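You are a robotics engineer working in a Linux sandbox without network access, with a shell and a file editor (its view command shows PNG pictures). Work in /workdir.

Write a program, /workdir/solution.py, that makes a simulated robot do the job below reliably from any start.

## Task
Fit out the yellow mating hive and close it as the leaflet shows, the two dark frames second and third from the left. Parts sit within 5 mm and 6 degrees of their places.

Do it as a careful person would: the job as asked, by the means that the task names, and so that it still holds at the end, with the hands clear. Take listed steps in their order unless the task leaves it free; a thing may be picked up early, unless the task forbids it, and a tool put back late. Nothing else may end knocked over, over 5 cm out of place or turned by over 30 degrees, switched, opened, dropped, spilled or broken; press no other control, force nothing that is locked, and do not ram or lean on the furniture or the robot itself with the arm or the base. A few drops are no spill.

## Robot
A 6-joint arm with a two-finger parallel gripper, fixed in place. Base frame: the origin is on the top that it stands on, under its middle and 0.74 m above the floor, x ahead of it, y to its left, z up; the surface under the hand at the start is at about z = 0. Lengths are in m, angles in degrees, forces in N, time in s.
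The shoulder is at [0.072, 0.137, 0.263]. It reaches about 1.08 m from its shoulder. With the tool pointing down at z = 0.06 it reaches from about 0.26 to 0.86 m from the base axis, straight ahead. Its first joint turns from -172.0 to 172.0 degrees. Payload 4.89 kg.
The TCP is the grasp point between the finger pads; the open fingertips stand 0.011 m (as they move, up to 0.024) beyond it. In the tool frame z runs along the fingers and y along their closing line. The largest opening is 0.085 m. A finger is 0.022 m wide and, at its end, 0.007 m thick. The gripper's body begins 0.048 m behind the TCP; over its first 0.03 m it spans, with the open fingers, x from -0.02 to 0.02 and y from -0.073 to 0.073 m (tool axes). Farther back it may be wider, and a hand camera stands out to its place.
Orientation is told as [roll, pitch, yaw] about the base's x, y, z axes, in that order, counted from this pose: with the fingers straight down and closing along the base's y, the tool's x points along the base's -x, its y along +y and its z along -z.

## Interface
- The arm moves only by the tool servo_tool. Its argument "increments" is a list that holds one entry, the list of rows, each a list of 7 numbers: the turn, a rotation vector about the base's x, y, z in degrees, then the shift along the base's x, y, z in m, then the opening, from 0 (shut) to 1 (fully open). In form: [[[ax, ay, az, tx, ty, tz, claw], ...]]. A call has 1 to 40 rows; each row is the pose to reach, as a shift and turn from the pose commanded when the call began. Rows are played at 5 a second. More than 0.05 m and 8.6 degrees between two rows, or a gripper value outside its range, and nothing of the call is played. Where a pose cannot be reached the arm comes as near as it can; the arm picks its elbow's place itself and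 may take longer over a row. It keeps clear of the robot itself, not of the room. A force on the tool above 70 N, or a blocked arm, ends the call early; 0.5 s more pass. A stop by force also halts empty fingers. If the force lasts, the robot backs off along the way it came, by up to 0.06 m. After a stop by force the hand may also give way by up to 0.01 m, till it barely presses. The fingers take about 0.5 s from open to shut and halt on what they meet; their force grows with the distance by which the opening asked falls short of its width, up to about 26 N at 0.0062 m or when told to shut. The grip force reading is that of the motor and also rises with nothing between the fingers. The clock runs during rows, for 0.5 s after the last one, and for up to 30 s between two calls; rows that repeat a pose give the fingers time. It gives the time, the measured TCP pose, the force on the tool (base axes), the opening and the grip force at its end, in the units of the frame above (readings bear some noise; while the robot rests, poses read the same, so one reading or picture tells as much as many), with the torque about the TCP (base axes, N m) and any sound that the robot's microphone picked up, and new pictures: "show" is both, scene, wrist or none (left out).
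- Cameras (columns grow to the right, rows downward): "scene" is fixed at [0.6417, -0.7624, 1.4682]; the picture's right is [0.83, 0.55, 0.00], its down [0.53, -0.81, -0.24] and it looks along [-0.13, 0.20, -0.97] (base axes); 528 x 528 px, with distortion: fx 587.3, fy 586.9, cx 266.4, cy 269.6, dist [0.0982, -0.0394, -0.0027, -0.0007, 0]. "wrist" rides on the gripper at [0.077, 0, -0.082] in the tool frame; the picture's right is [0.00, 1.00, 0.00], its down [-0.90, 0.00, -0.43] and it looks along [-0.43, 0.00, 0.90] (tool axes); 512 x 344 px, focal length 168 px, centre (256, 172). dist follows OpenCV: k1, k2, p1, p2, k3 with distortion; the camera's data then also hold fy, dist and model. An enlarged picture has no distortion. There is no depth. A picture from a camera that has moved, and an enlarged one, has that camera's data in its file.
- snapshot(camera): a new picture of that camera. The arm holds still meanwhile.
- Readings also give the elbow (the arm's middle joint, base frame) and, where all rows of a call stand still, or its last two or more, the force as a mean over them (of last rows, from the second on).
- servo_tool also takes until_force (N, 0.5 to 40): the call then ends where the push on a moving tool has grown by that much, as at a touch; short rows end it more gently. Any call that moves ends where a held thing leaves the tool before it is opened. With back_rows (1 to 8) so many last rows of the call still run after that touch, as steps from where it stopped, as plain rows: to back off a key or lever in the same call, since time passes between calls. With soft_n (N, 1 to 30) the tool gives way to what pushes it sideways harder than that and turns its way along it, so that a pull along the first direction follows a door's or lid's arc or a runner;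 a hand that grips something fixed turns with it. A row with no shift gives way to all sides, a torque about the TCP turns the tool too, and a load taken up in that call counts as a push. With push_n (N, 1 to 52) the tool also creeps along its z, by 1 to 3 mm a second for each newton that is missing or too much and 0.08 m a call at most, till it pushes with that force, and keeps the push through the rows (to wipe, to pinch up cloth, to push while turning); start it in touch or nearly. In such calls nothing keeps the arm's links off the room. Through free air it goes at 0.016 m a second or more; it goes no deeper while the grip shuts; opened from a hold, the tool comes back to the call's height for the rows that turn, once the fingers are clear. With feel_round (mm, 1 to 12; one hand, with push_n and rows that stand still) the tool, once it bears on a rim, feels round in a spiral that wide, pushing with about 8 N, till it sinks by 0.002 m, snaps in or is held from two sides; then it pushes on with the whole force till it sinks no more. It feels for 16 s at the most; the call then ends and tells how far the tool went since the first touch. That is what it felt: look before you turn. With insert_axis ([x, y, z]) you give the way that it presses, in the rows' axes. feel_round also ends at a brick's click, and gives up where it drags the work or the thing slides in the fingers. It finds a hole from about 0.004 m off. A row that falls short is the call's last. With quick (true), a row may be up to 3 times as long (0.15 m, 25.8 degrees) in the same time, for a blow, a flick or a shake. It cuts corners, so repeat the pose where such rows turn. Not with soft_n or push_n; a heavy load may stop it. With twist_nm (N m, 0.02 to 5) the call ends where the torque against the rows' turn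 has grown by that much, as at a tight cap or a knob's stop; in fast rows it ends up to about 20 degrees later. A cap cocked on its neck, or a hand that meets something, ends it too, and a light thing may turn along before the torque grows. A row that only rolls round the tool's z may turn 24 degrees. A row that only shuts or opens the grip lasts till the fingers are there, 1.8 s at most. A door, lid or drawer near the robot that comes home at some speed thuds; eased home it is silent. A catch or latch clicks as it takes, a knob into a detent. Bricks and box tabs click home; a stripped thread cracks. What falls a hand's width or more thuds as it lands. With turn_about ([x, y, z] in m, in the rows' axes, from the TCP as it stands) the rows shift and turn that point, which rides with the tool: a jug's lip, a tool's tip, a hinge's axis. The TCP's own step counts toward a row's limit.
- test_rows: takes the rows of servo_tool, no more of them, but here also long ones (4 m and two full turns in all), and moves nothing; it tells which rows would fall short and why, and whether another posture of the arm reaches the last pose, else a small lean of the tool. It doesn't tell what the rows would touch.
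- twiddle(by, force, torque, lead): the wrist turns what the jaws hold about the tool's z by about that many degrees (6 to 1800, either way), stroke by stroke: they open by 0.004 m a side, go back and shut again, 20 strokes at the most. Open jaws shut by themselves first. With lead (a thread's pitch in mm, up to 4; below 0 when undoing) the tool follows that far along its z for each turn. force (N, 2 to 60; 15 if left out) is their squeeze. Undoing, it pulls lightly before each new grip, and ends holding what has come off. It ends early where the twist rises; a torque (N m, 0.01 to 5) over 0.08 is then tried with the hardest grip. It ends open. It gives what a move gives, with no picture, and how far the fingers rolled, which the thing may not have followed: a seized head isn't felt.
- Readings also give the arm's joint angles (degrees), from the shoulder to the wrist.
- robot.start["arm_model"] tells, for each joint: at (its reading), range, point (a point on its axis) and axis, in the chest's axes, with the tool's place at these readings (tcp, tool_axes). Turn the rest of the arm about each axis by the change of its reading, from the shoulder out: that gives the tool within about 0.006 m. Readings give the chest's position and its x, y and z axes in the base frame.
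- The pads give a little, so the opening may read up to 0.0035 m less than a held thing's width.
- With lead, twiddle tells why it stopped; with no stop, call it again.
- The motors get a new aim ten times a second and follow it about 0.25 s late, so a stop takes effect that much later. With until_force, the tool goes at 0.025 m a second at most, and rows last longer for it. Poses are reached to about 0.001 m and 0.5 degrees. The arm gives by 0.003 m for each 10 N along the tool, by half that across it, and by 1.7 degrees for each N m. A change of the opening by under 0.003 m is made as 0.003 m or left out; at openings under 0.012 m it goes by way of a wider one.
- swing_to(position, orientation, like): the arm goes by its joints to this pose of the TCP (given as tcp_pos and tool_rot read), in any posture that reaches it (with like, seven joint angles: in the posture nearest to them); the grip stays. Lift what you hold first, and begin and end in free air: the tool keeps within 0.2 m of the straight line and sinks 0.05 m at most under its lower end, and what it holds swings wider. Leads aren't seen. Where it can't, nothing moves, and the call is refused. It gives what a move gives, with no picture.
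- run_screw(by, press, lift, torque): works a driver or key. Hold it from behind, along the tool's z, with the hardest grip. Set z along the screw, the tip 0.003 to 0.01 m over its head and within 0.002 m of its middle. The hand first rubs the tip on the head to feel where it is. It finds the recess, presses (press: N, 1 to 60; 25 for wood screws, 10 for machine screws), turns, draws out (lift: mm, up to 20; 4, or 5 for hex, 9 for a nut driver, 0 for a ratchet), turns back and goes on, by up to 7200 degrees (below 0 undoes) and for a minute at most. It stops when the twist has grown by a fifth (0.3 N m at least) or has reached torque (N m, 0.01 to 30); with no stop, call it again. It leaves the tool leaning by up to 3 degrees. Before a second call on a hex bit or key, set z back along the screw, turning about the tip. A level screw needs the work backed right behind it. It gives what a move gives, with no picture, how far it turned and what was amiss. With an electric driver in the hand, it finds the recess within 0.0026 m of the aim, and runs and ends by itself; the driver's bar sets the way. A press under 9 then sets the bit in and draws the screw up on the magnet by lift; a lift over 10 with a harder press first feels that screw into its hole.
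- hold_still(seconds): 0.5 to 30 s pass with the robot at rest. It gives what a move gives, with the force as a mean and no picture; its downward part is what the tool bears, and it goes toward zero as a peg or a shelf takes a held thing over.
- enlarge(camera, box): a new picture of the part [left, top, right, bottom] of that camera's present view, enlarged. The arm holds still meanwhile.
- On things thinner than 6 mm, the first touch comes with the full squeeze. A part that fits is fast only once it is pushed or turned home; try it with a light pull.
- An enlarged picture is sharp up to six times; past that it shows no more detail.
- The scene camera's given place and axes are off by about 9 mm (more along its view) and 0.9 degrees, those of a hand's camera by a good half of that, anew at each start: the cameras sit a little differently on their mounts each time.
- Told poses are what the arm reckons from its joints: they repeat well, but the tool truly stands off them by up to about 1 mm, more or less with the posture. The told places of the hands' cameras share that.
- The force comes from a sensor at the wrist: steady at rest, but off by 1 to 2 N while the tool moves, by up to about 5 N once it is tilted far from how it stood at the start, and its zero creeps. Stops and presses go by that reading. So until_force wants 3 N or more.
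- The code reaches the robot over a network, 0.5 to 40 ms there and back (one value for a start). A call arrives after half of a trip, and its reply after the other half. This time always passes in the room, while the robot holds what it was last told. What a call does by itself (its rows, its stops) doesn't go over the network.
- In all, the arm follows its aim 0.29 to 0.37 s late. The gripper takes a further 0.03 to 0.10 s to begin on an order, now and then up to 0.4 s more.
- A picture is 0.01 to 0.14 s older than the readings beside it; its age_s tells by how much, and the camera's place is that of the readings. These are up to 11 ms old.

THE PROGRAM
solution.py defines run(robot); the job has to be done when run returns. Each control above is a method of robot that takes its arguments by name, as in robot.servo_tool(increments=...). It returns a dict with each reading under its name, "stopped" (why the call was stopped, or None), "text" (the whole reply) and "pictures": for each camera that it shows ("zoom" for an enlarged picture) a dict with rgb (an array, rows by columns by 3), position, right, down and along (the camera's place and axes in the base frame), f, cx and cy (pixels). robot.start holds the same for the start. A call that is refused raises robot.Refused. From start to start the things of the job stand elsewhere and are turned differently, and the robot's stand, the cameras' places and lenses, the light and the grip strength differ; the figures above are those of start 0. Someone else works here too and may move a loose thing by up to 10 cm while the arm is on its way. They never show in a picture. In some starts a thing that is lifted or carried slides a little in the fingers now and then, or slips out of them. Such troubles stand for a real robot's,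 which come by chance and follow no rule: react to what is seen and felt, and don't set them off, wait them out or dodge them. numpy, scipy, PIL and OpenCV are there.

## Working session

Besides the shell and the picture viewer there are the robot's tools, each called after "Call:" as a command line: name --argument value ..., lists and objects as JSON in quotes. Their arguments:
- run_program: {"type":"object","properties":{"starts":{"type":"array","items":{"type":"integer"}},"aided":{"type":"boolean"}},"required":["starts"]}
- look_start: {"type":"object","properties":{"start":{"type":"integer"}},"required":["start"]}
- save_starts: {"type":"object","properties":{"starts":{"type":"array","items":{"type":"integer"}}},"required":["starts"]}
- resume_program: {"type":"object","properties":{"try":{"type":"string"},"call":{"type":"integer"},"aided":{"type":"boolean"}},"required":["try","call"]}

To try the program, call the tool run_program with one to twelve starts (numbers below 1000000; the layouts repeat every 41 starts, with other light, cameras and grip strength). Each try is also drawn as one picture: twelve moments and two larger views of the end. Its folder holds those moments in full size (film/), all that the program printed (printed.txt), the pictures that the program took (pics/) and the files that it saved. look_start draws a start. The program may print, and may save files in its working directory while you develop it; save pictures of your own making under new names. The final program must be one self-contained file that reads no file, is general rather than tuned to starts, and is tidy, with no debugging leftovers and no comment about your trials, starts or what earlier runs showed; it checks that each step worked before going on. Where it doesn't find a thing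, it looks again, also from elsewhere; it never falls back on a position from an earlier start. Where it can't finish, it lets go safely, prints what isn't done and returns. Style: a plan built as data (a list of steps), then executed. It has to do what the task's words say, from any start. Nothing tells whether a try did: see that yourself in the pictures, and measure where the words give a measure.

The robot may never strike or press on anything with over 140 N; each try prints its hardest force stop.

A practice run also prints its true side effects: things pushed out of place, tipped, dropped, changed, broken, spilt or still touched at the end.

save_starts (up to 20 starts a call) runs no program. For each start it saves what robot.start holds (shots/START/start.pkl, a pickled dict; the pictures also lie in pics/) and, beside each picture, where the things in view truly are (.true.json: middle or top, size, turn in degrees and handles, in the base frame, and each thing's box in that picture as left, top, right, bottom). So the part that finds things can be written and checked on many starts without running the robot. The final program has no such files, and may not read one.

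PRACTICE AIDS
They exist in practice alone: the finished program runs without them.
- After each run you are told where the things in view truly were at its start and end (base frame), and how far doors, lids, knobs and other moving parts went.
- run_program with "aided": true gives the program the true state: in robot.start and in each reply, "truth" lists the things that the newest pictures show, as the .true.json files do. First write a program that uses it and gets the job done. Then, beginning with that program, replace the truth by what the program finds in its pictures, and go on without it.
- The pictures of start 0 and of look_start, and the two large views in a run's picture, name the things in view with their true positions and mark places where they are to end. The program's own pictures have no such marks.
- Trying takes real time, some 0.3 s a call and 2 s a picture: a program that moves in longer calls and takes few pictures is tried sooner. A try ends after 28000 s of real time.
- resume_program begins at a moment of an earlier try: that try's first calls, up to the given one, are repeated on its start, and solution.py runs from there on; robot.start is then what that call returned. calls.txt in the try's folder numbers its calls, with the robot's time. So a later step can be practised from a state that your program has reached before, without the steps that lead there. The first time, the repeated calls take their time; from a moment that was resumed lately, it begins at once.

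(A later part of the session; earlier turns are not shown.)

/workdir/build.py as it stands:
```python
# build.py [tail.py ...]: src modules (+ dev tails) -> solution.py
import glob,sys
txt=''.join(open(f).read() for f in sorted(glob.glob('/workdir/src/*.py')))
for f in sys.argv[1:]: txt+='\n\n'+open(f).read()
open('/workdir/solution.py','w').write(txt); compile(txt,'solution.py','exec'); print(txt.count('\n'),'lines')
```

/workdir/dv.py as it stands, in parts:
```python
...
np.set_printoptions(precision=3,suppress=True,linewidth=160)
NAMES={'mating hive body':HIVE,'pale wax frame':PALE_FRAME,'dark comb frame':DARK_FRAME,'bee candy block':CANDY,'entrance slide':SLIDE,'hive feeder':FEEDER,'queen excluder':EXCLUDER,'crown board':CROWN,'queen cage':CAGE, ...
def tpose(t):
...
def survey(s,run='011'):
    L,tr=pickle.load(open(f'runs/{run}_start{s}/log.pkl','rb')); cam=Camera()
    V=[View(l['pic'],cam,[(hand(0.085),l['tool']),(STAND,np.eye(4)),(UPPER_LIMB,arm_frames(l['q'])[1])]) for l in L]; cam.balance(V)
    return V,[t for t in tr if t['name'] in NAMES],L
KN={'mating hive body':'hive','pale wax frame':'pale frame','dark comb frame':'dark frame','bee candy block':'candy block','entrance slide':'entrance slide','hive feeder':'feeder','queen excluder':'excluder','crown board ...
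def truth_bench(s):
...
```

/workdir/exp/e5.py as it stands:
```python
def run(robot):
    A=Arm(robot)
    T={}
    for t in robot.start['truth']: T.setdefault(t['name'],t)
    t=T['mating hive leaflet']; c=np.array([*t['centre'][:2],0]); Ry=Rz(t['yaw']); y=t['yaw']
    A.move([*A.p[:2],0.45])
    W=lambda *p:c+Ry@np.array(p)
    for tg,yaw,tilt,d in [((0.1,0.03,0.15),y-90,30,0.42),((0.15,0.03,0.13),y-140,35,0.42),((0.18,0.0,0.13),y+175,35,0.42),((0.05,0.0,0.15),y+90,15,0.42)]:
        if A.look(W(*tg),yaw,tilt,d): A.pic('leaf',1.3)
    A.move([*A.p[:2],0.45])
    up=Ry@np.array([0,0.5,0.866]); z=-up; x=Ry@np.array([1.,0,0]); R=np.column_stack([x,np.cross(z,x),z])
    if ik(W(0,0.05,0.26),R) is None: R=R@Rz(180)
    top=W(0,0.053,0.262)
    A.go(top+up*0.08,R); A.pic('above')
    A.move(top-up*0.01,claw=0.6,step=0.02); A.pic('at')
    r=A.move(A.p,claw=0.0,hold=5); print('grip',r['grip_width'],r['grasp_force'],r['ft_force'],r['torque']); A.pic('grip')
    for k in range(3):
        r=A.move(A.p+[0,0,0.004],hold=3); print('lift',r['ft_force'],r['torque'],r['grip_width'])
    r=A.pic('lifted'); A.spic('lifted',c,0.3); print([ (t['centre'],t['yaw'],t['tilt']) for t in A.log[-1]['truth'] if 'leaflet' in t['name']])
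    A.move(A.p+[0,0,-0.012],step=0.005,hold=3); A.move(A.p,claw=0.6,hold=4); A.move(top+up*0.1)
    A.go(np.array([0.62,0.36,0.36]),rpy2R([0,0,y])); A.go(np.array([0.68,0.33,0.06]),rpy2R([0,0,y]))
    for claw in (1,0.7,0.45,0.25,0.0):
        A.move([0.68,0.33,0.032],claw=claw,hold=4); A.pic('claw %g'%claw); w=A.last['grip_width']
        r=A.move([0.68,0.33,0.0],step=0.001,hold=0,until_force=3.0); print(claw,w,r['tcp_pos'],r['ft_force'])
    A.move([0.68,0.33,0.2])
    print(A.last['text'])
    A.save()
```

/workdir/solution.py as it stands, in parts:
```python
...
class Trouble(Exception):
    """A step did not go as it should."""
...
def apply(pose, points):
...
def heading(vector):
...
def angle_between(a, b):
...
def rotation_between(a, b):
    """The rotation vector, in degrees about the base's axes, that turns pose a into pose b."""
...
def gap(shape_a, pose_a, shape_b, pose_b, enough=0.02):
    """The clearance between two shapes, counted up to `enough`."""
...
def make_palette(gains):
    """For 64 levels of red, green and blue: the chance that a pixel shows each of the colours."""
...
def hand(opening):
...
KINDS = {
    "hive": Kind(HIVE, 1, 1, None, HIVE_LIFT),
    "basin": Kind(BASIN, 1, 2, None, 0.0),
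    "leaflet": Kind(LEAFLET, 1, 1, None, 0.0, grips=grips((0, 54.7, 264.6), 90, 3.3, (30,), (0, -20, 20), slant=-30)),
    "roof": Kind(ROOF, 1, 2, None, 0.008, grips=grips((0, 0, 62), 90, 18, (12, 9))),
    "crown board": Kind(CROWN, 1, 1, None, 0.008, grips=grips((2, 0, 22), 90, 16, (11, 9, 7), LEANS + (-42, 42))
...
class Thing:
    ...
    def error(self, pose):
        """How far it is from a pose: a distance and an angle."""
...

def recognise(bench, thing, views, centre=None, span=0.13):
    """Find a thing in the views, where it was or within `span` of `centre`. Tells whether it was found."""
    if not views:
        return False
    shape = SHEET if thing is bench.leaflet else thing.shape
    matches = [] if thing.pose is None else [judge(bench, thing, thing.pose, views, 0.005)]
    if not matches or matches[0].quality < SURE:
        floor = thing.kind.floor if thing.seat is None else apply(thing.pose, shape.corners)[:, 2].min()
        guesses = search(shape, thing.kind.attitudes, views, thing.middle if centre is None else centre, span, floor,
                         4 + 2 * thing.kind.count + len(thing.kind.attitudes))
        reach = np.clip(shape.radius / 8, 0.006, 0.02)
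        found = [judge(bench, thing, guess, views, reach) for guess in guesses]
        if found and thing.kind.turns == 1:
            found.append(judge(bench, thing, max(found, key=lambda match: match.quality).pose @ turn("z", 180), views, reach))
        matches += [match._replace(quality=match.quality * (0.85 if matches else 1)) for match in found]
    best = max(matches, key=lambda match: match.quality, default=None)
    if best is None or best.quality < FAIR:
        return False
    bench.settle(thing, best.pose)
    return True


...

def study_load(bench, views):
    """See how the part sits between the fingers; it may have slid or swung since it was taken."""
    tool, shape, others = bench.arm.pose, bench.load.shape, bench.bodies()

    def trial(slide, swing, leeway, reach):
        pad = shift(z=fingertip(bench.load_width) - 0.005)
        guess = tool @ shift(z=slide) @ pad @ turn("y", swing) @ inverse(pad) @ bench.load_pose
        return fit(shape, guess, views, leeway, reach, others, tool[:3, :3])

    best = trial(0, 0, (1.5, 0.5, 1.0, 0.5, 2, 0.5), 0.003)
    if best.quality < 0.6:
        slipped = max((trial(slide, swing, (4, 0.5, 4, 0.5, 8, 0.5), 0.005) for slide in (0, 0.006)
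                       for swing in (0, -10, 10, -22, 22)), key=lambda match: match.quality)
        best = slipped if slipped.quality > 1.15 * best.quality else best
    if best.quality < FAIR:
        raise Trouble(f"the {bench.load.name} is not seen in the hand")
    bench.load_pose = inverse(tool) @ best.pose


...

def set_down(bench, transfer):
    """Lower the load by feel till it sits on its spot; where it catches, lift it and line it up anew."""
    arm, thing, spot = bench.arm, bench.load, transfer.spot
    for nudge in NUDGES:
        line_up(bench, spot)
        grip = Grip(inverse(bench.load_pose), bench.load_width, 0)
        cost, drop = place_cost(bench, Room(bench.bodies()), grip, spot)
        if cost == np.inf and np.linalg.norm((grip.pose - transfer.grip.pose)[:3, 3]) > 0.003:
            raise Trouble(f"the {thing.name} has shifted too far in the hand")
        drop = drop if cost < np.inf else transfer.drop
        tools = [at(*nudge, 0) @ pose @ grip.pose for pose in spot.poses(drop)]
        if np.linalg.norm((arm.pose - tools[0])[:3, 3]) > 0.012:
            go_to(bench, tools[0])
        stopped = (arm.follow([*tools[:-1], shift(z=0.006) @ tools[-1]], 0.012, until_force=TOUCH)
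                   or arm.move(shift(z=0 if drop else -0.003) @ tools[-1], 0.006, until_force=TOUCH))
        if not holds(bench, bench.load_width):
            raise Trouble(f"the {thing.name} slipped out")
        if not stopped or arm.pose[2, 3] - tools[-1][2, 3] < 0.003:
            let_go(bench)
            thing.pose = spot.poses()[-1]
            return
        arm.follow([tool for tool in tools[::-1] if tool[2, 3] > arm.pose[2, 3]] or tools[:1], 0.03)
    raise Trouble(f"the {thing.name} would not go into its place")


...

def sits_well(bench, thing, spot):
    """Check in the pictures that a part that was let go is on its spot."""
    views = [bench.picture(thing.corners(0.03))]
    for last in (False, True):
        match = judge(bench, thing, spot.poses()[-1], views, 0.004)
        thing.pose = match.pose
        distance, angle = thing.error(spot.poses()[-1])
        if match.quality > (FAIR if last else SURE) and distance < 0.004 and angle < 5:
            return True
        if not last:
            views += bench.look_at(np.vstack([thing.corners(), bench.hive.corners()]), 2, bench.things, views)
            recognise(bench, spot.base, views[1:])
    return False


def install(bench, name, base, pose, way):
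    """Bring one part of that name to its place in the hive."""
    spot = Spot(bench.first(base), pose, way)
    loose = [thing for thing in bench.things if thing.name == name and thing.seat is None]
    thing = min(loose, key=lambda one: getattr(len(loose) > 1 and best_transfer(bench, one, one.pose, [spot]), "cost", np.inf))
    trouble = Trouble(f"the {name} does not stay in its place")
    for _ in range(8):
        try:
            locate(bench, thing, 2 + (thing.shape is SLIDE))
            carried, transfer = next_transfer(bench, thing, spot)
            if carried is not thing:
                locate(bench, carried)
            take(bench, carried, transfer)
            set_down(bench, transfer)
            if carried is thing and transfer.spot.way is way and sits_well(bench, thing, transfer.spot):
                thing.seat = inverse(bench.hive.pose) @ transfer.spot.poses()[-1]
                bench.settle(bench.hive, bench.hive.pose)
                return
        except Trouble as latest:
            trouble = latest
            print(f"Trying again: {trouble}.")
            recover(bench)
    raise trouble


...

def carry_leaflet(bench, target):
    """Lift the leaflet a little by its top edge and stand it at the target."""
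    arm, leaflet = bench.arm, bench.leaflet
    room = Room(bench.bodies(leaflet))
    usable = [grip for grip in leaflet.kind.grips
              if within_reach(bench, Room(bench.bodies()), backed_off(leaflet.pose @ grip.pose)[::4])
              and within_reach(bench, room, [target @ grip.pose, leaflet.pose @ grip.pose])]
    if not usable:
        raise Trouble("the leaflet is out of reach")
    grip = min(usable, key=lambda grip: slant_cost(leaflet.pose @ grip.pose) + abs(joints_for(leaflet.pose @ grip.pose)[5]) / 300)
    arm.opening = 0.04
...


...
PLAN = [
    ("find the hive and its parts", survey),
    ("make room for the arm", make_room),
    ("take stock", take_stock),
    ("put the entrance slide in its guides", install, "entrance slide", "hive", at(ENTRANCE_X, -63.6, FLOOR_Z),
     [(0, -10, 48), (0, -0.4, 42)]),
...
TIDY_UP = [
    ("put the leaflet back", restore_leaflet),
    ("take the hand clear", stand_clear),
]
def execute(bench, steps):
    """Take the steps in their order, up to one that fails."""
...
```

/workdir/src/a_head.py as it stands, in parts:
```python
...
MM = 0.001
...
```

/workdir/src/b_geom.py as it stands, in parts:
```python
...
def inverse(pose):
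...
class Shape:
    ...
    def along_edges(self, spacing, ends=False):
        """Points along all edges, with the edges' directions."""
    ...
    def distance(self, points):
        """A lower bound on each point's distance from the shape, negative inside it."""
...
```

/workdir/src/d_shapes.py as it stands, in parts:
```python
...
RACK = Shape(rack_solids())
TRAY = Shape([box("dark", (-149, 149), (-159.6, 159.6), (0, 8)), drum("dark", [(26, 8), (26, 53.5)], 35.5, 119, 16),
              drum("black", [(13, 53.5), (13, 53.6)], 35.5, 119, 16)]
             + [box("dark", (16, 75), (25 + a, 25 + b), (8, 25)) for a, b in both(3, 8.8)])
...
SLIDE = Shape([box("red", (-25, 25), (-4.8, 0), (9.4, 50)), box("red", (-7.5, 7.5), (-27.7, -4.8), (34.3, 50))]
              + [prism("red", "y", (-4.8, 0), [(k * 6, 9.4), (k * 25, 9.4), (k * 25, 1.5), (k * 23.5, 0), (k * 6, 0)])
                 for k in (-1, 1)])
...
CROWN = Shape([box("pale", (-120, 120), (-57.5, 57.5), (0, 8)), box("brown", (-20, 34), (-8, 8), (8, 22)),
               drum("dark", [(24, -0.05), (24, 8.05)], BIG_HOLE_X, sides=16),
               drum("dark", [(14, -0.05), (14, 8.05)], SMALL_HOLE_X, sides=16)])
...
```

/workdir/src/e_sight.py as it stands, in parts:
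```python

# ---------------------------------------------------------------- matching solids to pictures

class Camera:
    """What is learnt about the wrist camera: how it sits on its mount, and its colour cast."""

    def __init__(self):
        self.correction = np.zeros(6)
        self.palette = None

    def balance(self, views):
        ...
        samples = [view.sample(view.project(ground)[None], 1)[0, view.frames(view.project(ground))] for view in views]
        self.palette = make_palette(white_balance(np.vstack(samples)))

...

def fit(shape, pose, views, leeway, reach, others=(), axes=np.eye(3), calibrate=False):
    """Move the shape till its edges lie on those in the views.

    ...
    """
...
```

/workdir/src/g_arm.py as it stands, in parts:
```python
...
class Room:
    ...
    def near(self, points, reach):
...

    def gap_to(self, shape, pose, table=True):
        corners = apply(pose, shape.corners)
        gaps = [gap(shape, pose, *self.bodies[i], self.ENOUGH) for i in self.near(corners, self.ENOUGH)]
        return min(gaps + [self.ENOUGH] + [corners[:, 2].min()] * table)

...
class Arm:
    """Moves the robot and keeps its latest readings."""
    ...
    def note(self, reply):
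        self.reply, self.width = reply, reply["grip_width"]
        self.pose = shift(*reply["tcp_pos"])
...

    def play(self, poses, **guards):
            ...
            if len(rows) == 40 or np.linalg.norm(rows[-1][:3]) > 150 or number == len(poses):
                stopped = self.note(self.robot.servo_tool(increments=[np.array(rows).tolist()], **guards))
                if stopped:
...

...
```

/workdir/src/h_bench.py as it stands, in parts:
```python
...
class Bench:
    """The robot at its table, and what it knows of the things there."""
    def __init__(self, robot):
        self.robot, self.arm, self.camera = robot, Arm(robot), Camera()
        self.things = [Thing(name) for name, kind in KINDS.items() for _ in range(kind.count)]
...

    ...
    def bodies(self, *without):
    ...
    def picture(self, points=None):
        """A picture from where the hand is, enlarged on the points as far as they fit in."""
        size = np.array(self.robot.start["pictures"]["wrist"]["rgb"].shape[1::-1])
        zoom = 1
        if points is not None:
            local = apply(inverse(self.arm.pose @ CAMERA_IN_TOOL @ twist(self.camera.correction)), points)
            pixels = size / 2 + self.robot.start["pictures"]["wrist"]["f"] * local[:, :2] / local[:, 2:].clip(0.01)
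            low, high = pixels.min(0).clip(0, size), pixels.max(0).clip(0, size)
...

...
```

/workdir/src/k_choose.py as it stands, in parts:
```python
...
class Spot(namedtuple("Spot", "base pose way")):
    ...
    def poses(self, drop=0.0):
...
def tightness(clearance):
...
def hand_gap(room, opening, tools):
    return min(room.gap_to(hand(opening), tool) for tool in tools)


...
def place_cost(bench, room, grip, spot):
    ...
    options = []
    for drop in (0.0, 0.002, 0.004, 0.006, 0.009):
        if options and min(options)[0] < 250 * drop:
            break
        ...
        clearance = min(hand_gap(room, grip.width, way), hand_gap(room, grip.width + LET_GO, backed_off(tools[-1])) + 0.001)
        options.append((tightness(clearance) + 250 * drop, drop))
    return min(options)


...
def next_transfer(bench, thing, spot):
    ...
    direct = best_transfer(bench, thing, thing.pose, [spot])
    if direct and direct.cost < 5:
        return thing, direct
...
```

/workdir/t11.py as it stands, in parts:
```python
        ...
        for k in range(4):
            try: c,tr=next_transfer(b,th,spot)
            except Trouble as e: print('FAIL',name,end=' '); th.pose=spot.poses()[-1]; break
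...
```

View /workdir/tmp/a.png

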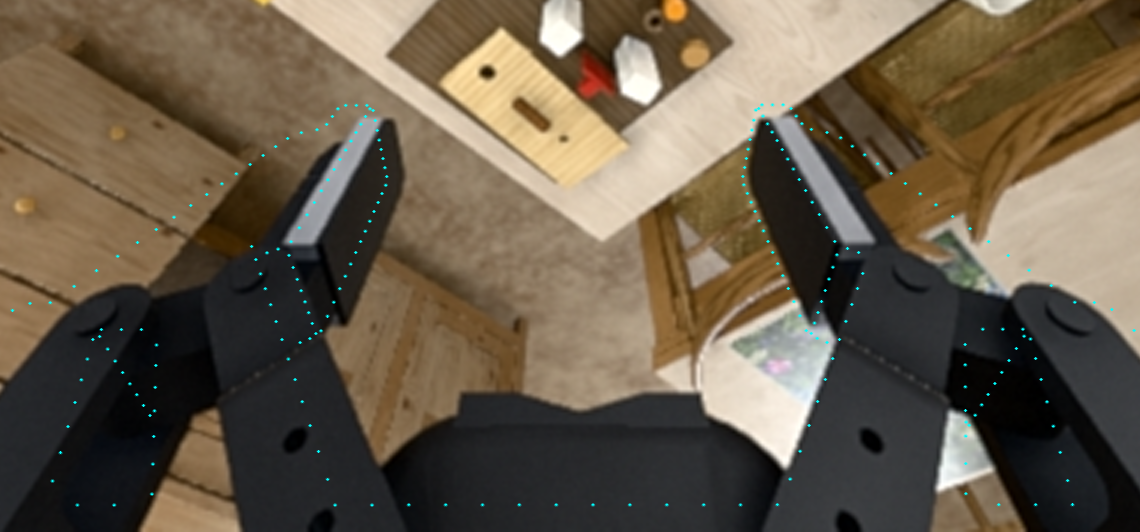

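```bash
cd /workdir && python - <<'E'
import re
def sub(f,a,b):
    t=open(f).read(); assert t.count(a)==1,(f,a,t.count(a)); open(f,'w').write(t.replace(a,b))
sub('src/k_choose.py','''    for drop in (0.0, 0.002, 0.004, 0.006, 0.009):
        if options and min(options)[0] < 250 * drop:''','''    for drop in (0.0, 0.002, 0.004, 0.006, 0.009, 0.012, 0.015):
        if options and min(options)[0] < 200 * drop:''')
sub('src/k_choose.py','tightness(clearance) + 250 * drop','tightness(clearance) + 200 * drop')
sub('src/k_choose.py','direct.cost < 5:','direct.cost < 7:')
sub('src/k_choose.py','room.gap_to(hand(opening), tool) for','room.gap_to(hand(opening), tool, 0.007) for')
sub('src/g_arm.py','''    def gap_to(self, shape, pose, table=True):
        corners = apply(pose, shape.corners)
        gaps = [gap(shape, pose, *self.bodies[i], self.ENOUGH) for i in self.near(corners, self.ENOUGH)]
        return min(gaps + [self.ENOUGH] + [corners[:, 2].min()] * table)''','''    def gap_to(self, shape, pose, enough=ENOUGH, table=True):
        corners = apply(pose, shape.corners)
        gaps = [gap(shape, pose, *self.bodies[i], enough) for i in self.near(corners, enough)]
        return min(gaps + [enough] + [corners[:, 2].min()] * table)''')
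sub('src/e_sight.py','''    def __init__(self):
        self.correction = np.zeros(6)''','''    def __init__(self, picture):
        self.size, self.focal = np.array(picture["rgb"].shape[1::-1]), picture["f"]
        self.correction = np.zeros(6)''')
sub('src/h_bench.py','Arm(robot), Camera()','Arm(robot), Camera(robot.start["pictures"]["wrist"])')
sub('src/h_bench.py','''        size = np.array(self.robot.start["pictures"]["wrist"]["rgb"].shape[1::-1])
        zoom = 1''','''        size, zoom = self.camera.size, 1''')
sub('src/h_bench.py','self.robot.start["pictures"]["wrist"]["f"]','self.camera.focal')
t=open('dv.py').read().replace('cam=Camera()','cam=Camera(L[0]["pic"])'); open('dv.py','w').write(t)
E
cat > exp/log.py <<'E'
# ---- dev tail: logging
import pickle as _pk, time as _tm, traceback as _tb
_KN={'mating hive body':'hive','pale wax frame':'pale frame','dark comb frame':'dark frame','bee candy block':'candy block','entrance slide':'entrance slide','hive feeder':'feeder','queen excluder':'excluder','crown board':'crown board','queen cage':'queen cage','feed hole cork':'cork','hive roof':'roof','mating hive leaflet':'leaflet'}
class _D: n=0; t=0.0; truth={}; views=[]; states=[]; t0=_tm.time(); f=None; bench=None; gains=None; resume=None; stop=None; events=[]
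def _log(*a):
    print('%4d %5.0f %5.0f'%(_D.n,_D.t,_tm.time()-_D.t0),*a,file=_D.f,flush=True)
def _f(a,k=1,p=1): return '['+' '.join(('%.'+str(p)+'f')%(x*k) for x in np.ravel(a))+']'
def _note_truth(r):
    new={}
    for t in r.get('truth') or []:
        if t['name'] in _KN and 'centre' in t: new.setdefault(_KN[t['name']],[]).append(t)
    if r.get('pictures') or _D.n==0:
        for n,ts in new.items():
            old=[o for o in _D.truth.get(n,[]) if all(np.linalg.norm(np.subtract(o['centre'],t['centre']))>0.01 for t in ts)]
            for t in ts: t['n']=_D.n
            _D.truth[n]=(ts+old)[:KINDS[n].count+(KINDS[n].count>1)]
def _err(thing,pose=None):
    pose=thing.pose if pose is None else pose
    ts=_D.truth.get(thing.name)
    if not ts or pose is None: return ''
    m=apply(pose,thing.shape.middle); t=min(ts,key=lambda t:np.linalg.norm(m-t['centre']))
    per=360/thing.kind.turns
    dy=(heading(pose[:3,0])-t.get('yaw',np.nan)+per/2)%per-per/2
    return 'err%s%s dyaw %.1f tilt %.1f/%.1f'%('' if t['n']>=_D.n-1 else '(old)',_f(m-t['centre'],1e3),dy if thing.kind.turns<3 else 0,angle_between(pose[:3,2],(0,0,1)),t.get('tilt',np.nan))
class _Robot:
    def __init__(s,r): s.r=r; s.start=r.start; s.Refused=r.Refused; _note_truth(r.start)
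    def __getattr__(s,name):
        def call(**k):
            _D.n+=1
            r=getattr(s.r,name)(**k); _D.t=r.get('time',_D.t); _note_truth(r)
            if name=='servo_tool':
                rows=np.array(k['increments'][0]); g={a:b for a,b in k.items() if a!='increments'}
                odd=[l for l in r['text'].split('\n') if any(w in l.lower() for w in ('sound','heard','leant','short','left the','slid','thud','click'))]
                _log('   servo',len(rows),_f(rows[-1,3:6],1e3,0),g or '','z %.1f'%(r['tcp_pos'][2]*1e3),'F',_f(r['ft_force']),'w %.1f g %.0f'%(r['grip_width']*1e3,r['grasp_force']),'STOP '+str(r['stopped']) if r.get('stopped') else '',*odd)
            return r
        return call
def _wrap(name,after=None,before=None,owner=None):
    old=getattr(owner,name) if owner else globals()[name]
    def new(*a,**k):
        if before: before(*a,**k)
        t=_tm.time(); r=old(*a,**k)
        if after: after(r,_tm.time()-t,*a,**k)
        return r
    if owner: setattr(owner,name,new)
    else: globals()[name]=new
def _state(b):
    return dict(n=_D.n,things=[(t.name,t.pose,t.seat) for t in b.things],corr=b.camera.correction.copy(),gains=_D.gains,home=b.leaflet_home,opening=b.arm.opening,
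                load=b.things.index(b.load) if b.load else None,load_pose=b.load_pose,load_width=b.load_width,tool=b.arm.pose,joints=b.arm.joints,width=b.arm.width,focal=b.camera.focal)
def _pic(v,dt,b,*a,**k):
    v.id=len(_D.views)
    _D.views.append(dict(png=cv2.imencode('.png',v.rgb)[1],f=v.focal,centre=v.centre,mount=v.mount,state=_state(b),truth={n:list(t) for n,t in _D.truth.items()}))
    _log('  pic',v.id,'zoom %.1f'%(v.focal/b.camera.focal),'eye',_f(v.mount[:3,3],1e3,0))
_wrap('picture',_pic,owner=Bench)
_wrap('make_palette',lambda r,dt,g:setattr(_D,'gains',g))
_Q=[]
_wrap('judge',lambda r,dt,*a,**k:_Q.append(r.quality))
_wrap('recognise',lambda r,dt,b,t,views,*a,**k:_log(' recognise',t.name,[v.id for v in views],r,'q',_f(_Q[:1]+sorted(_Q[1:])[::-1][:3],1,2),_f(t.middle,1e3,0) if t.pose is not None else None,_err(t),'%.0fs'%dt),lambda *a,**k:_Q.clear())
_F=[]
_wrap('fit',lambda r,dt,*a,**k:_F.append(r.quality))
_wrap('study_load',lambda r,dt,b,views:_log(' load',b.load.name,[v.id for v in views],'q',_f(_F[:1]+sorted(_F[1:])[::-1][:1],1,2),'moved',_f(apply(b.load_pose,b.load.shape.middle)-apply(_D.lp,b.load.shape.middle),1e3),_f(rotation_between(_D.lp,b.load_pose)),_err(b.load,b.arm.pose@b.load_pose)),lambda b,v:(_F.clear(),setattr(_D,'lp',b.load_pose)))
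_wrap('calibrate',lambda r,dt,b,v:_log(' calibrate',_f(b.camera.correction[:3],1e3),_f(np.degrees(b.camera.correction[3:]),1,2),_err(b.hive)))
def _tr(r,dt,b,t,spot):
    c,tr=r; sl=lambda T:angle_between(T[:3,2],(0,0,-1))
    _log(' transfer',c.name,'to',tr.spot.base and tr.spot.base.name,'final' if tr.spot.way is spot.way else 'REST','cost %.1f lean %d,%d width %.1f open %.1f rise %d drop %d'%(tr.cost,sl(c.pose@tr.grip.pose),sl(tr.spot.poses()[-1]@tr.grip.pose),tr.grip.width*1e3,tr.opening*1e3,tr.rise*1e3,tr.drop*1e3),'grip',_f(tr.grip.pose[:3,3],1e3),'%.0fs'%dt)
_wrap('next_transfer',_tr)
for _n in ('take','set_down','line_up','let_go','recover','locate','carry_leaflet'):
    _wrap(_n,None,lambda b,*a,_n=_n,**k:_log(' >',_n,getattr(a[0],'name','') if a else ''))
_wrap('sits_well',lambda r,dt,b,t,spot:_log(' sits_well',t.name,r,'q',_f(_Q[-1:],1,2),'off',_f(t.error(spot.poses()[-1])[0],1e3),'%.1f'%t.error(spot.poses()[-1])[1],_err(t)))
_ti=Trouble.__init__
Trouble.__init__=lambda s,*a:(_ti(s,*a),_log(' TROUBLE',*a) if 'does not stay' not in a[0] else None)[0]
def run(robot):
    _D.f=open('log.txt','w'); robot=_Robot(robot); first=0
    if _D.resume:
        S=_pk.loads(_D.resume); robot.start=dict(robot.start,pictures=dict(wrist=dict(rgb=np.zeros((344,512,3)),f=S['focal']))); _D.n=S['n']; first=S['step']
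    b=_D.bench=Bench(robot)
    if _D.resume:
        for t,(n,p,s) in zip(b.things,S['things']): t.pose,t.seat=p,s
        b.camera.correction=S['corr']; b.camera.palette=make_palette(S['gains']); b.leaflet_home=S['home']; b.arm.opening=S['opening']
    def marked(i,st):
        def act(b,*a):
            if _D.stop is not None and i>=_D.stop and i<len(PLAN): raise Trouble('dev stop')
            _D.states.append(dict(_state(b),step=i)); _log('STEP',i,st[0]); globals()[st[1].__name__](b,*a)
        return (st[0],act,*st[2:])
    try:
        done=execute(b,[marked(i,s) for i,s in enumerate(PLAN)][first:])
        if execute(b,[marked(i+len(PLAN),s) for i,s in enumerate(TIDY_UP)]) and done: print('ALL DONE')
    except Exception: print(_tb.format_exc()[-900:])
    finally:
        _pk.dump((_D.views,_D.states),open('log.pkl','wb')); print('calls',_D.n,'pics',len(_D.views),'robot s %.0f real s %.0f'%(_D.t,_tm.time()-_D.t0))
E
cat > resume.py <<'E'
# resume.py RUN STEP [STOP]: build solution.py that goes on from that step of that run
import sys,pickle,os
run,step=sys.argv[1],int(sys.argv[2])
S=[s for s in pickle.load(open(f'runs/{run}/log.pkl','rb'))[1] if s['step']==step][0]
open('tmp/res.py','w').write('_D.resume=%r\n_D.stop=%s\n'%(pickle.dumps(S,2),sys.argv[3] if len(sys.argv)>3 else None))
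os.system('python build.py exp/log.py tmp/res.py'); print('call',S['n'])
E
echo "_D.stop=4" > tmp/stop.py; python build.py exp/log.py tmp/stop.py; df -h /workdir | tail -1; time python t11.py 0
```

```text
1634 lines
/dev/vda        252G  1.9G   80G   3% /
0: en* 6.2(5,59,o12,d9) en 1.2(9,9,o7) fe 0.0(0,0,o12) ca# 0.5(11,11,o12) ca 4.6(0,0,o12,d15) ca 4.7(0,0,o12,d15) ex 2.3(11,11,o7,d4) da 0.1(0,0,o7) da 3.2(21,21,o7,d9) FAIL pale frame pa 1.1(0,0,o12) pa 1.0(0,0,o12) cr 0.3(0,0,o12) co 1.7(11,11,o12,d4) qu 0.6(0,0,o12) ro 0.1(0,0,o12) 28s
real	0m28.190s
user	0m29.352s
sys	0m0.132s
```

Call:
run_program --starts '[24]' --aided true

```text
start 24: the program ran to its end; ended at 162 s after 60 calls; force stops 0; side effects: none; picture: runs/012_start24/film.png
truly, at the start (base frame, m): mating hive body middle [0.612, 0.039, 0.059], turned 145.0 degrees; pale wax frame middle [0.261, -0.217, 0.06], turned 47.0 degrees; dark comb frame middle [0.383, -0.085, 0.06], turned 47.0 degrees; dark comb frame middle [0.292, -0.184, 0.06], turned 47.0 degrees; pale wax frame middle [0.353, -0.118, 0.06], turned 47.0 degrees; pale wax frame middle [0.413, -0.052, 0.06], turned 47.0 degrees; bee candy block middle [0.829, 0.321, 0.053], turned -39.0 degrees; bee candy block middle [0.706, 0.313, 0.053], turned -159.0 degrees; entrance slide middle [0.855, 0.281, 0.032], turned 39.0 degrees; hive feeder middle [0.689, 0.24, 0.056], turned 39.0 degrees; queen excluder middle [0.322, -0.151, 0.057], turned 47.0 degrees; crown board middle [0.917, 0.184, 0.019], turned -156.0 degrees; queen cage middle [0.78, 0.399, 0.037], turned -156.0 degrees; feed hole cork middle [0.832, 0.404, 0.019], turned -47.0 degrees; hive roof middle [0.444, -0.266, 0.039], turned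 46.0 degrees
truly, at the end (base frame, m): mating hive body middle [0.612, 0.039, 0.059], turned 145.0 degrees; pale wax frame middle [0.261, -0.217, 0.06], turned 47.0 degrees; dark comb frame middle [0.383, -0.085, 0.06], turned 47.0 degrees; dark comb frame middle [0.292, -0.184, 0.06], turned 47.0 degrees; pale wax frame middle [0.353, -0.118, 0.06], turned 47.0 degrees; pale wax frame middle [0.413, -0.052, 0.06], turned 47.0 degrees; bee candy block middle [0.829, 0.321, 0.053], turned -39.0 degrees; bee candy block middle [0.706, 0.313, 0.053], turned -159.0 degrees; entrance slide middle [0.675, 0.067, 0.039], turned 145.0 degrees; hive feeder middle [0.689, 0.24, 0.056], turned 39.0 degrees; queen excluder middle [0.322, -0.151, 0.057], turned 47.0 degrees; crown board middle [0.917, 0.184, 0.019], turned -156.0 degrees; queen cage middle [0.78, 0.399, 0.037], turned -156.0 degrees; feed hole cork middle [0.832, 0.404, 0.019], turned -47.0 degrees; hive roof middle [0.444, -0.266, 0.039], turned 46.0 degrees
Stopped: dev stop. Not done: stand the feeder at the right end; put a candy block in the feeder's front half; put a candy block in the feeder's back half; hang the excluder beside the feeder; hang a dark frame second from the left; hang a dark frame third from the left; hang a pale frame first from the left; hang a pale frame fourth from the left; hang a pale frame fifth from the left; lay the crown board on, its big hole over the feeder; put the cork in the big hole; hang the queen cage in the small hole; put the roof on.
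calls 60 pics 25 robot s 162 real s 157
```

```bash
cd /workdir && cat runs/012_start24/log.txt; tail -3 runs/012_start24/calls.txt
```

```text
   0     0     0 STEP 0 find the hive and its parts
   1     2     1    servo 8 [-79 11 123]  z 473.0 F [-0.1 0.1 -0.4] w 85.3 g 0 
   2     5     3    servo 10 [-78 61 163]  z 635.8 F [-0.3 0.5 -0.4] w 85.3 g 0 
   3     5     4   pic 0 zoom 1.0 eye [385 163 738]
   4     9     6    servo 17 [130 -17 -0]  z 635.1 F [-1.7 -1.7 -0.3] w 85.3 g 0 
   5     9     7   pic 1 zoom 1.0 eye [585 138 738]
   6    13     9    servo 16 [-30 -113 0]  z 635.9 F [-0.1 -0.7 -1.1] w 85.3 g 0 
   7    13    10   pic 2 zoom 1.0 eye [467 89 686]
   8    16    11    servo 11 [-83 0 -0]  z 635.9 F [1.4 0.2 -0.9] w 85.3 g 0 
   9    16    12   pic 3 zoom 1.0 eye [484 90 686]
  10    18    13    servo 8 [133 -40 -132]  z 503.2 F [1.6 -0.4 -0.7] w 85.3 g 0 
  11    18    14   pic 4 zoom 1.0 eye [643 39 534]
  12    21    15    servo 11 [107 7 -18]  z 485.3 F [0.3 -1.2 -1.2] w 85.3 g 0 
  13    21    16   pic 5 zoom 1.0 eye [649 67 536]
  14    26    19    servo 22 [-10 121 -11]  z 475.3 F [-0.5 -0.5 -0.8] w 85.3 g 0 
  15    27    20    servo 1 [0 0 0]  z 475.3 F [-0.4 -0.8 -0.8] w 85.3 g 0 
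  16    27    20   pic 6 zoom 1.0 eye [641 4 542]
  17    30    22    servo 13 [-116 22 28]  z 503.6 F [0.1 1.0 -0.2] w 85.3 g 0 
  18    30    22   pic 7 zoom 1.0 eye [641 58 535]
  18    30    27  recognise hive [0, 1, 2, 3, 4, 5, 6, 7] True q [0.37 0.28 0.28 0.07] [611 41 59] err[-0.7 1.5 0.3] dyaw -0.2 tilt 0.2/0.0 4s
  18    30    27  calibrate [2.5 0.4 -5.8] [-0.41 -0.03 0.10] err[0.5 0.6 1.0] dyaw 0.3 tilt 0.2/0.0
  18    30    29  recognise basin [0, 1, 2, 3, 4, 5, 6, 7] False q [0.12 0.14 0.14 0.12] None  1s
  18    30    30  recognise leaflet [0, 1, 2, 3, 4, 5, 6, 7] True q [0.53 0.40 0.31 0.21] [300 396 132]  1s
  18    30    31  recognise roof [0, 1, 2, 3, 4, 5, 6, 7] True q [0.69 0.14 0.12 0.12] [445 -267 37] err[1.0 -0.8 -2.4] dyaw -0.2 tilt 0.3/0.0 1s
  18    30    32  recognise crown board [0, 1, 2, 3, 4, 5, 6, 7] True q [0.43 0.60 0.19 0.13] [917 185 21] err[0.4 1.3 2.0] dyaw -0.0 tilt 0.3/0.0 1s
  18    30    33  recognise parts board [0, 1, 2, 3, 4, 5, 6, 7] True q [0.55 0.53 0.53 0.32] [829 245 27]  1s
  18    30    34  recognise feeder [0, 1, 2, 3, 4, 5, 6, 7] True q [0.62 0.14 0.13] [690 241 57] err[0.9 1.3 0.9] dyaw -0.5 tilt 0.3/0.0 1s
  18    30    35  recognise candy block [0, 1, 2, 3, 4, 5, 6, 7] True q [0.75 0.80 0.70 0.66] [829 322 55] err[-0.4 0.7 2.2] dyaw 7.3 tilt 0.5/0.0 1s
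  18    30    36  recognise candy block [0, 1, 2, 3, 4, 5, 6, 7] True q [0.75 0.76 0.70 0.66] [827 320 51] err[-2.1 -0.5 -2.5] dyaw 9.8 tilt 0.8/0.0 1s
  18    30    37  recognise queen cage [0, 1, 2, 3, 4, 5, 6, 7] True q [0.67 0.25 0.13 0.10] [783 404 36] err[3.2 5.1 -1.1] dyaw 0.0 tilt 10.3/0.0 2s
  18    30    42  recognise entrance slide [0, 1, 2, 3, 4, 5, 6, 7] True q [0.52 0.45 0.45 0.44] [856 283 33] err[0.9 2.2 0.8] dyaw 0.1 tilt 4.6/3.0 4s
  18    30    43  recognise cork [0, 1, 2, 3, 4, 5, 6, 7] True q [0.77 0.13 0.10 0.09] [835 408 19] err[2.9 4.0 -0.3] dyaw 0.0 tilt 19.3/0.0 1s
  18    30    44  recognise excluder [0, 1, 2, 3, 4, 5, 6, 7] True q [0.49 0.06 0.05 0.04] [318 -154 59] err[-4.0 -2.9 1.5] dyaw -0.6 tilt 7.2/0.0 1s
  18    30    46  recognise frame rack [0, 1, 2, 3, 4, 5, 6, 7] True q [0.13 0.30 0.17 0.12] [404 -194 50]  2s
  18    30    46 STEP 1 make room for the arm
  18    30    46 STEP 2 take stock
  19    57    59    servo 10 [173 -36 -209]  z 294.3 F [0.6 0.8 0.0] w 85.3 g 0 
  20    57    60   pic 8 zoom 1.8 eye [807 40 357]
  21    62    62    servo 19 [-132 -149 0]  z 294.1 F [-0.9 -0.4 0.0] w 85.3 g 0 
  22    62    63   pic 9 zoom 1.7 eye [515 -127 357]
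  23    66    65    servo 19 [-64 188 1]  z 295.1 F [0.3 -1.6 -0.3] w 85.3 g 0 
  24    66    66   pic 10 zoom 2.0 eye [515 208 358]
  25    69    67    servo 10 [173 0 -0]  z 294.5 F [0.7 0.1 -0.2] w 85.3 g 0 
  26    69    68   pic 11 zoom 1.6 eye [709 208 358]
  26    69    74  recognise hive [8, 9, 10, 11] True q [0.40 0.39 0.27 0.27] [612 40 62] err[0.1 0.5 2.6] dyaw 0.3 tilt 0.1/0.0 6s
  26    69    75  calibrate [2.2 -2.7 -5.1] [-0.58 -0.00 0.06] err[-0.1 0.8 0.9] dyaw 0.3 tilt 0.1/0.0
  27    79    83    servo 9 [118 155 65]  z 358.6 F [-0.4 -0.8 -0.4] w 85.3 g 0 
  28    79    83   pic 12 zoom 1.7 eye [779 336 441]
  29    83    85    servo 16 [51 -195 -52]  z 307.0 F [-2.2 0.1 0.0] w 85.3 g 0 
  30    83    86   pic 13 zoom 1.6 eye [940 55 390]
  31    88    89    servo 20 [-106 93 22]  z 328.9 F [-1.9 -0.6 -0.2] w 85.3 g 0 
  32    90    90    servo 7 [-38 17 6]  z 335.3 F [-1.0 -1.5 0.4] w 85.3 g 0 
  33    90    90   pic 14 zoom 1.9 eye [640 136 390]
  33    90    90  recognise crown board [12, 13, 14] True q [0.63] [917 185 20] err[-0.3 0.9 0.9] dyaw 0.1 tilt 0.1/0.0 0s
  33    90    90  recognise parts board [12, 13, 14] True q [0.58] [828 245 27]  0s
  33    90    91  recognise feeder [12, 13, 14] True q [0.61] [689 241 56] err[-0.2 1.1 -0.4] dyaw 0.4 tilt 0.1/0.0 0s
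  33    90    91  recognise candy block [12, 13, 14] True q [0.80] [829 322 52] err[-0.1 0.9 -0.7] dyaw 1.8 tilt 0.2/0.0 0s
  33    90    91  recognise candy block [12, 13, 14] True q [0.81] [829 322 53] err[-0.2 1.2 -0.4] dyaw 1.6 tilt 0.3/0.0 0s
  33    90    91  recognise queen cage [12, 13, 14] True q [0.67] [781 400 37] err[0.7 0.7 0.3] dyaw 0.0 tilt 1.0/0.0 0s
  33    90    91  recognise entrance slide [12, 13, 14] True q [0.60] [856 281 33] err[0.5 0.5 0.7] dyaw -0.3 tilt 0.8/3.0 0s
  33    90    91  recognise cork [12, 13, 14] True q [0.56] [831 404 23] err[-1.0 -0.3 3.9] dyaw 0.0 tilt 31.6/0.0 0s
  34    94    93    servo 13 [-284 -265 1]  z 336.2 F [2.5 0.4 -0.8] w 85.3 g 0 
  35    94    94   pic 15 zoom 1.7 eye [402 -91 441]
  36    97    95    servo 12 [-37 -233 -0]  z 335.9 F [-1.0 0.4 0.0] w 85.3 g 0 
  37    97    96   pic 16 zoom 1.5 eye [403 -412 390]
  38   102    98    servo 20 [-132 83 -8]  z 327.7 F [-1.9 -1.5 0.0] w 85.3 g 0 
  39   102    99   pic 17 zoom 1.6 eye [185 -194 390]
  39   102    99  recognise roof [15, 16, 17] True q [0.68] [445 -266 38] err[1.4 0.5 -1.0] dyaw -0.0 tilt 0.4/0.0 0s
  39   102    99  recognise excluder [15, 16, 17] True q [0.61] [323 -150 57] err[0.7 0.6 0.4] dyaw 0.2 tilt 0.4/0.0 0s
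  39   102   101  recognise frame rack [15, 16, 17] True q [0.31 0.30 0.10 0.03] [403 -195 50]  2s
  39   102   102  recognise pale frame [15, 16, 17] True q [0.48 0.47 0.42 0.24] [352 -119 61] err[-1.1 -0.7 0.9] dyaw 0.4 tilt 2.1/0.0 1s
  39   102   103  recognise pale frame [15, 16, 17] True q [0.55 0.47 0.42 0.24] [353 -118 61] err[0.2 0.1 0.9] dyaw 0.4 tilt 0.1/0.0 1s
  39   102   104  recognise pale frame [15, 16, 17] True q [0.54 0.47 0.42 0.24] [353 -118 61] err[0.2 0.2 0.9] dyaw 0.4 tilt 0.1/0.0 1s
  39   102   105  recognise dark frame [15, 16, 17] True q [0.26 0.36 0.04 0.04] [384 -84 60] err[1.3 0.9 -0.1] dyaw 0.3 tilt 1.2/0.0 1s
  39   102   106  recognise dark frame [15, 16, 17] True q [0.26 0.36 0.04 0.04] [384 -84 60] err[1.4 0.9 -0.2] dyaw 0.3 tilt 1.2/0.0 1s
  39   102   106 STEP 3 put the entrance slide in its guides
  39   102   106  > locate entrance slide
  40   114   112    servo 25 [577 426 -145]  z 181.9 F [-1.7 -0.9 -0.2] w 85.3 g 0 
  41   114   112   pic 18 zoom 4.3 eye [822 223 287]
  42   118   115    servo 16 [39 25 9]  z 191.6 F [-0.9 0.0 0.2] w 85.3 g 0 
  43   118   115   pic 19 zoom 3.7 eye [979 210 255]
  44   123   118    servo 21 [-63 58 4]  z 195.0 F [-0.5 -1.6 -0.4] w 85.3 g 0 
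  45   124   119    servo 4 [-15 3 4]  z 199.0 F [-0.8 -0.9 0.1] w 85.3 g 0 
  46   124   120   pic 20 zoom 3.5 eye [712 282 253]
  46   124   120  recognise entrance slide [18, 19, 20] True q [0.56] [854 283 32] err[-0.5 2.2 -0.1] dyaw 0.1 tilt 3.9/3.0 0s
  46   124   120  transfer entrance slide to hive final cost 1.2 lean 13,9 width 15.0 open 39.0 rise 110 drop 2 grip [0.0 -21.3 61.5] 0s
  46   124   120  > take entrance slide
  47   128   122    servo 11 [60 -18 -68]  z 131.1 F [-0.4 0.0 -0.2] w 39.3 g 0 
  48   128   123   pic 21 zoom 3.1 eye [835 306 228]
  48   128   123  recognise entrance slide [21] True q [0.48] [854 283 32] err[-0.7 1.8 -0.0] dyaw 0.2 tilt 3.8/3.0 0s
  49   132   126    servo 17 [-9 12 -63] {'until_force': 4.0} z 67.3 F [-0.9 -1.0 0.6] w 39.3 g 0 
  50   133   128    servo 3 [0 0 0]  z 68.3 F [0.2 -0.2 0.4] w 16.0 g 42 
  51   140   135    servo 27 [0 0 110] {'until_force': 12} z 177.7 F [-0.5 0.3 -0.8] w 16.0 g 42 
  51   140   135  > set_down 
  51   140   135  > line_up 
  52   145   140    servo 24 [-177 -193 -55]  z 122.8 F [-0.4 -0.1 -0.6] w 16.0 g 42 
  53   145   141   pic 22 zoom 3.9 eye [648 32 216]
  54   145   141   pic 23 zoom 1.0 eye [648 32 216]
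  54   145   142  load entrance slide [22, 23] q [0.44 0.44] moved [-1.4 0.0 0.5] [0.2 -0.6 0.0] err[-0.4 0.6 -0.5] dyaw 0.2 tilt 1.0/1.0
  54   145   142  recognise hive [22, 23] True q [0.52] [611 39 60] err[-0.6 0.2 1.3] dyaw 0.3 tilt 0.1/0.0 0s
  55   151   148    servo 23 [-6 -10 -41] {'until_force': 4.0} z 81.6 F [0.7 0.1 -0.8] w 16.0 g 42 
  56   154   150    servo 9 [-0 -0 -9] {'until_force': 4.0} z 75.0 F [0.8 -0.3 0.7] w 16.0 g 42 STOP stopped in row 9: the force on the tool changed by as much as was asked; the commanded pose now lies on the row's line, as far along as the tool got
  56   154   150  > let_go 
  57   155   152    servo 3 [0 0 0]  z 74.9 F [0.9 -0.5 -0.2] w 20.8 g 0 
  58   158   154    servo 14 [7 10 64] {'until_force': 8} z 138.5 F [0.7 -0.4 -1.0] w 20.8 g 0 
  59   158   154   pic 24 zoom 3.1 eye [650 34 233]
  59   158   154  sits_well entrance slide True q [0.64] off [1.4] 0.1 err[-0.5 1.6 -0.4] dyaw 0.2 tilt 0.1/2.0
  59   158   154  TROUBLE dev stop
  59   158   154 STEP 17 put the leaflet back
  59   158   154 STEP 18 take the hand clear
  60   162   157    servo 14 [-136 40 376]  z 515.1 F [0.5 -0.6 -0.7] w 85.3 g 0 
58 158.4 s servo_tool
59 158.4 s enlarge
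60 162.0 s servo_tool
```

View /workdir/runs/012_start24/film.png

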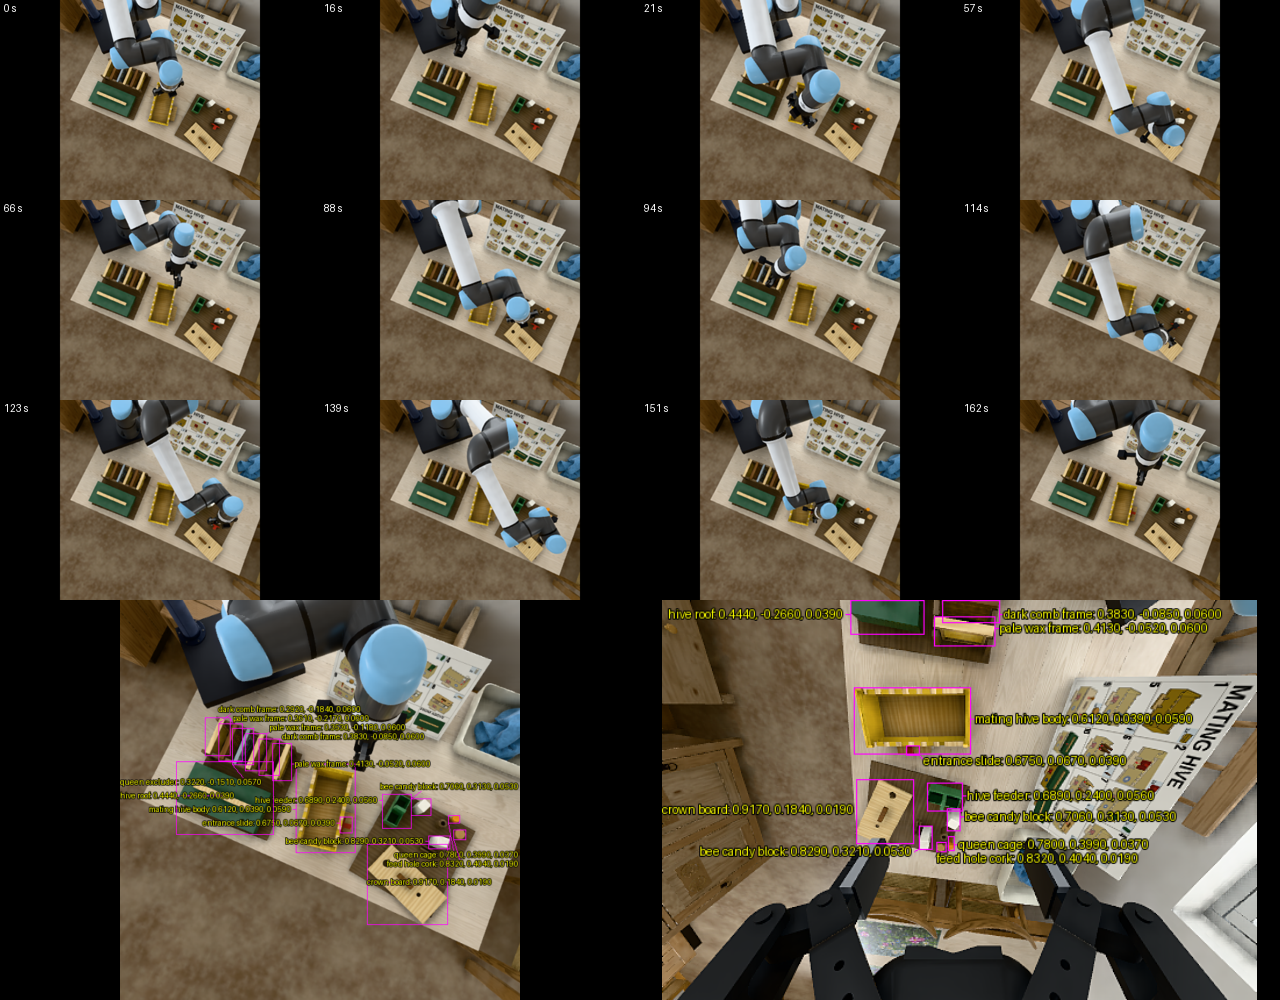

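```bash
cd /workdir && cat > ed.py <<'E'
def sub(f,a,b):
    f='/workdir/src/'+f+'.py' if '/' not in f else f
    t=open(f).read(); assert t.count(a)==1,(f,a,t.count(a)); open(f,'w').write(t.replace(a,b))
E
python - <<'E'
from ed import sub
sub('b_geom','''        self.wire = np.unique(self.along_edges(0.005, ends=True)[0].round(5), axis=0)
''','''        self.wire = np.unique(self.along_edges(0.005, ends=True)[0].round(5), axis=0)
        self.cores = np.array([corners.mean(0) for corners in self.solids])
''')
sub('b_geom','''    return least
''' if False else '''            least = min(least, shape.distance(points[near]).min())
    return least
''','''            least = min(least, shape.distance(points[near]).min())
    return least


def overlap(shape_a, pose_a, shape_b, pose_b):
    """Whether two shapes run into each other by more than errors of sight account for."""
    return (gap(shape_a, pose_a, shape_b, pose_b, MM) < -0.0045
            or shape_b.distance(apply(inverse(pose_b) @ pose_a, shape_a.cores)).min() < -0.003)
''')
sub('j_find','''    if any(gap(shape, match.pose, *other, enough=0.001) < -0.0045 for other in others if other[0] not in (TRAY, RACK)):''',
'''    if any(overlap(shape, match.pose, *other) for other in others if other[0] not in (TRAY, RACK, CROWN)):''')
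sub('j_find','''    lift, tilt = (0.3, 0.2) if level else (3, 10 if shape.radius < 0.045 else 3)
''','''    lift, tilt = (0.3, 0.2) if level else (3, 10 if shape is SLIDE else 1.5)
''')
E
python build.py exp/log.py
```

```text
1638 lines
```

Call:
run_program --starts '[24]' --aided true

```text
start 24: the program ran to its end; ended at 1099 s after 468 calls; force stops 0; side effects: none; picture: runs/013_start24/film.png
truly, at the start (base frame, m): mating hive body middle [0.612, 0.039, 0.059], turned 145.0 degrees; pale wax frame middle [0.261, -0.217, 0.06], turned 47.0 degrees; dark comb frame middle [0.383, -0.085, 0.06], turned 47.0 degrees; dark comb frame middle [0.292, -0.184, 0.06], turned 47.0 degrees; pale wax frame middle [0.353, -0.118, 0.06], turned 47.0 degrees; pale wax frame middle [0.413, -0.052, 0.06], turned 47.0 degrees; bee candy block middle [0.829, 0.321, 0.053], turned -39.0 degrees; bee candy block middle [0.706, 0.313, 0.053], turned -159.0 degrees; entrance slide middle [0.855, 0.281, 0.032], turned 39.0 degrees; hive feeder middle [0.689, 0.24, 0.056], turned 39.0 degrees; queen excluder middle [0.322, -0.151, 0.057], turned 47.0 degrees; crown board middle [0.917, 0.184, 0.019], turned -156.0 degrees; queen cage middle [0.78, 0.399, 0.037], turned -156.0 degrees; feed hole cork middle [0.832, 0.404, 0.019], turned -47.0 degrees; hive roof middle [0.444, -0.266, 0.039], turned 46.0 degrees
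truly, at the end (base frame, m): mating hive body middle [0.611, 0.039, 0.059], turned 145.0 degrees; pale wax frame middle [0.68, -0.032, 0.068], turned 145.0 degrees; dark comb frame middle [0.628, 0.001, 0.068], turned 145.0 degrees; dark comb frame middle [0.655, -0.014, 0.068], turned 145.0 degrees; pale wax frame middle [0.602, 0.019, 0.068], turned 145.0 degrees; pale wax frame middle [0.578, 0.038, 0.068], turned 146.0 degrees; bee candy block middle [0.511, 0.054, 0.063], turned -30.0 degrees; bee candy block middle [0.541, 0.097, 0.063], turned 147.0 degrees; entrance slide middle [0.674, 0.068, 0.039], turned 145.0 degrees; hive feeder middle [0.526, 0.075, 0.062], turned -34.0 degrees; queen excluder middle [0.554, 0.054, 0.065], turned 145.0 degrees; crown board middle [0.654, 0.169, 0.076], turned -114.0 degrees; queen cage middle [0.78, 0.399, 0.037], turned -156.0 degrees; feed hole cork middle [0.832, 0.404, 0.019], turned -47.0 degrees; hive roof middle [0.444, -0.266, 0.039], turned 46.0 degrees
Trying again: the arm was stopped on its way (stopped in row 24: the held thing left the tool; the commanded pose is now the measured one).
Trying again: the crown board was not found.
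Trying again: the crown board was not found.
Trying again: the crown board was not found.
Trying again: the crown board was not found.
Trying again: the crown board was not found.
Trying again: the crown board was not found.
Trying again: the crown board was not found.
Stopped: the crown board was not found. Not done: lay the crown board on, its big hole over the feeder; put the cork in the big hole; hang the queen cage in the small hole; put the roof on.
calls 468 pics 193 robot s 1099 real s 1098
```

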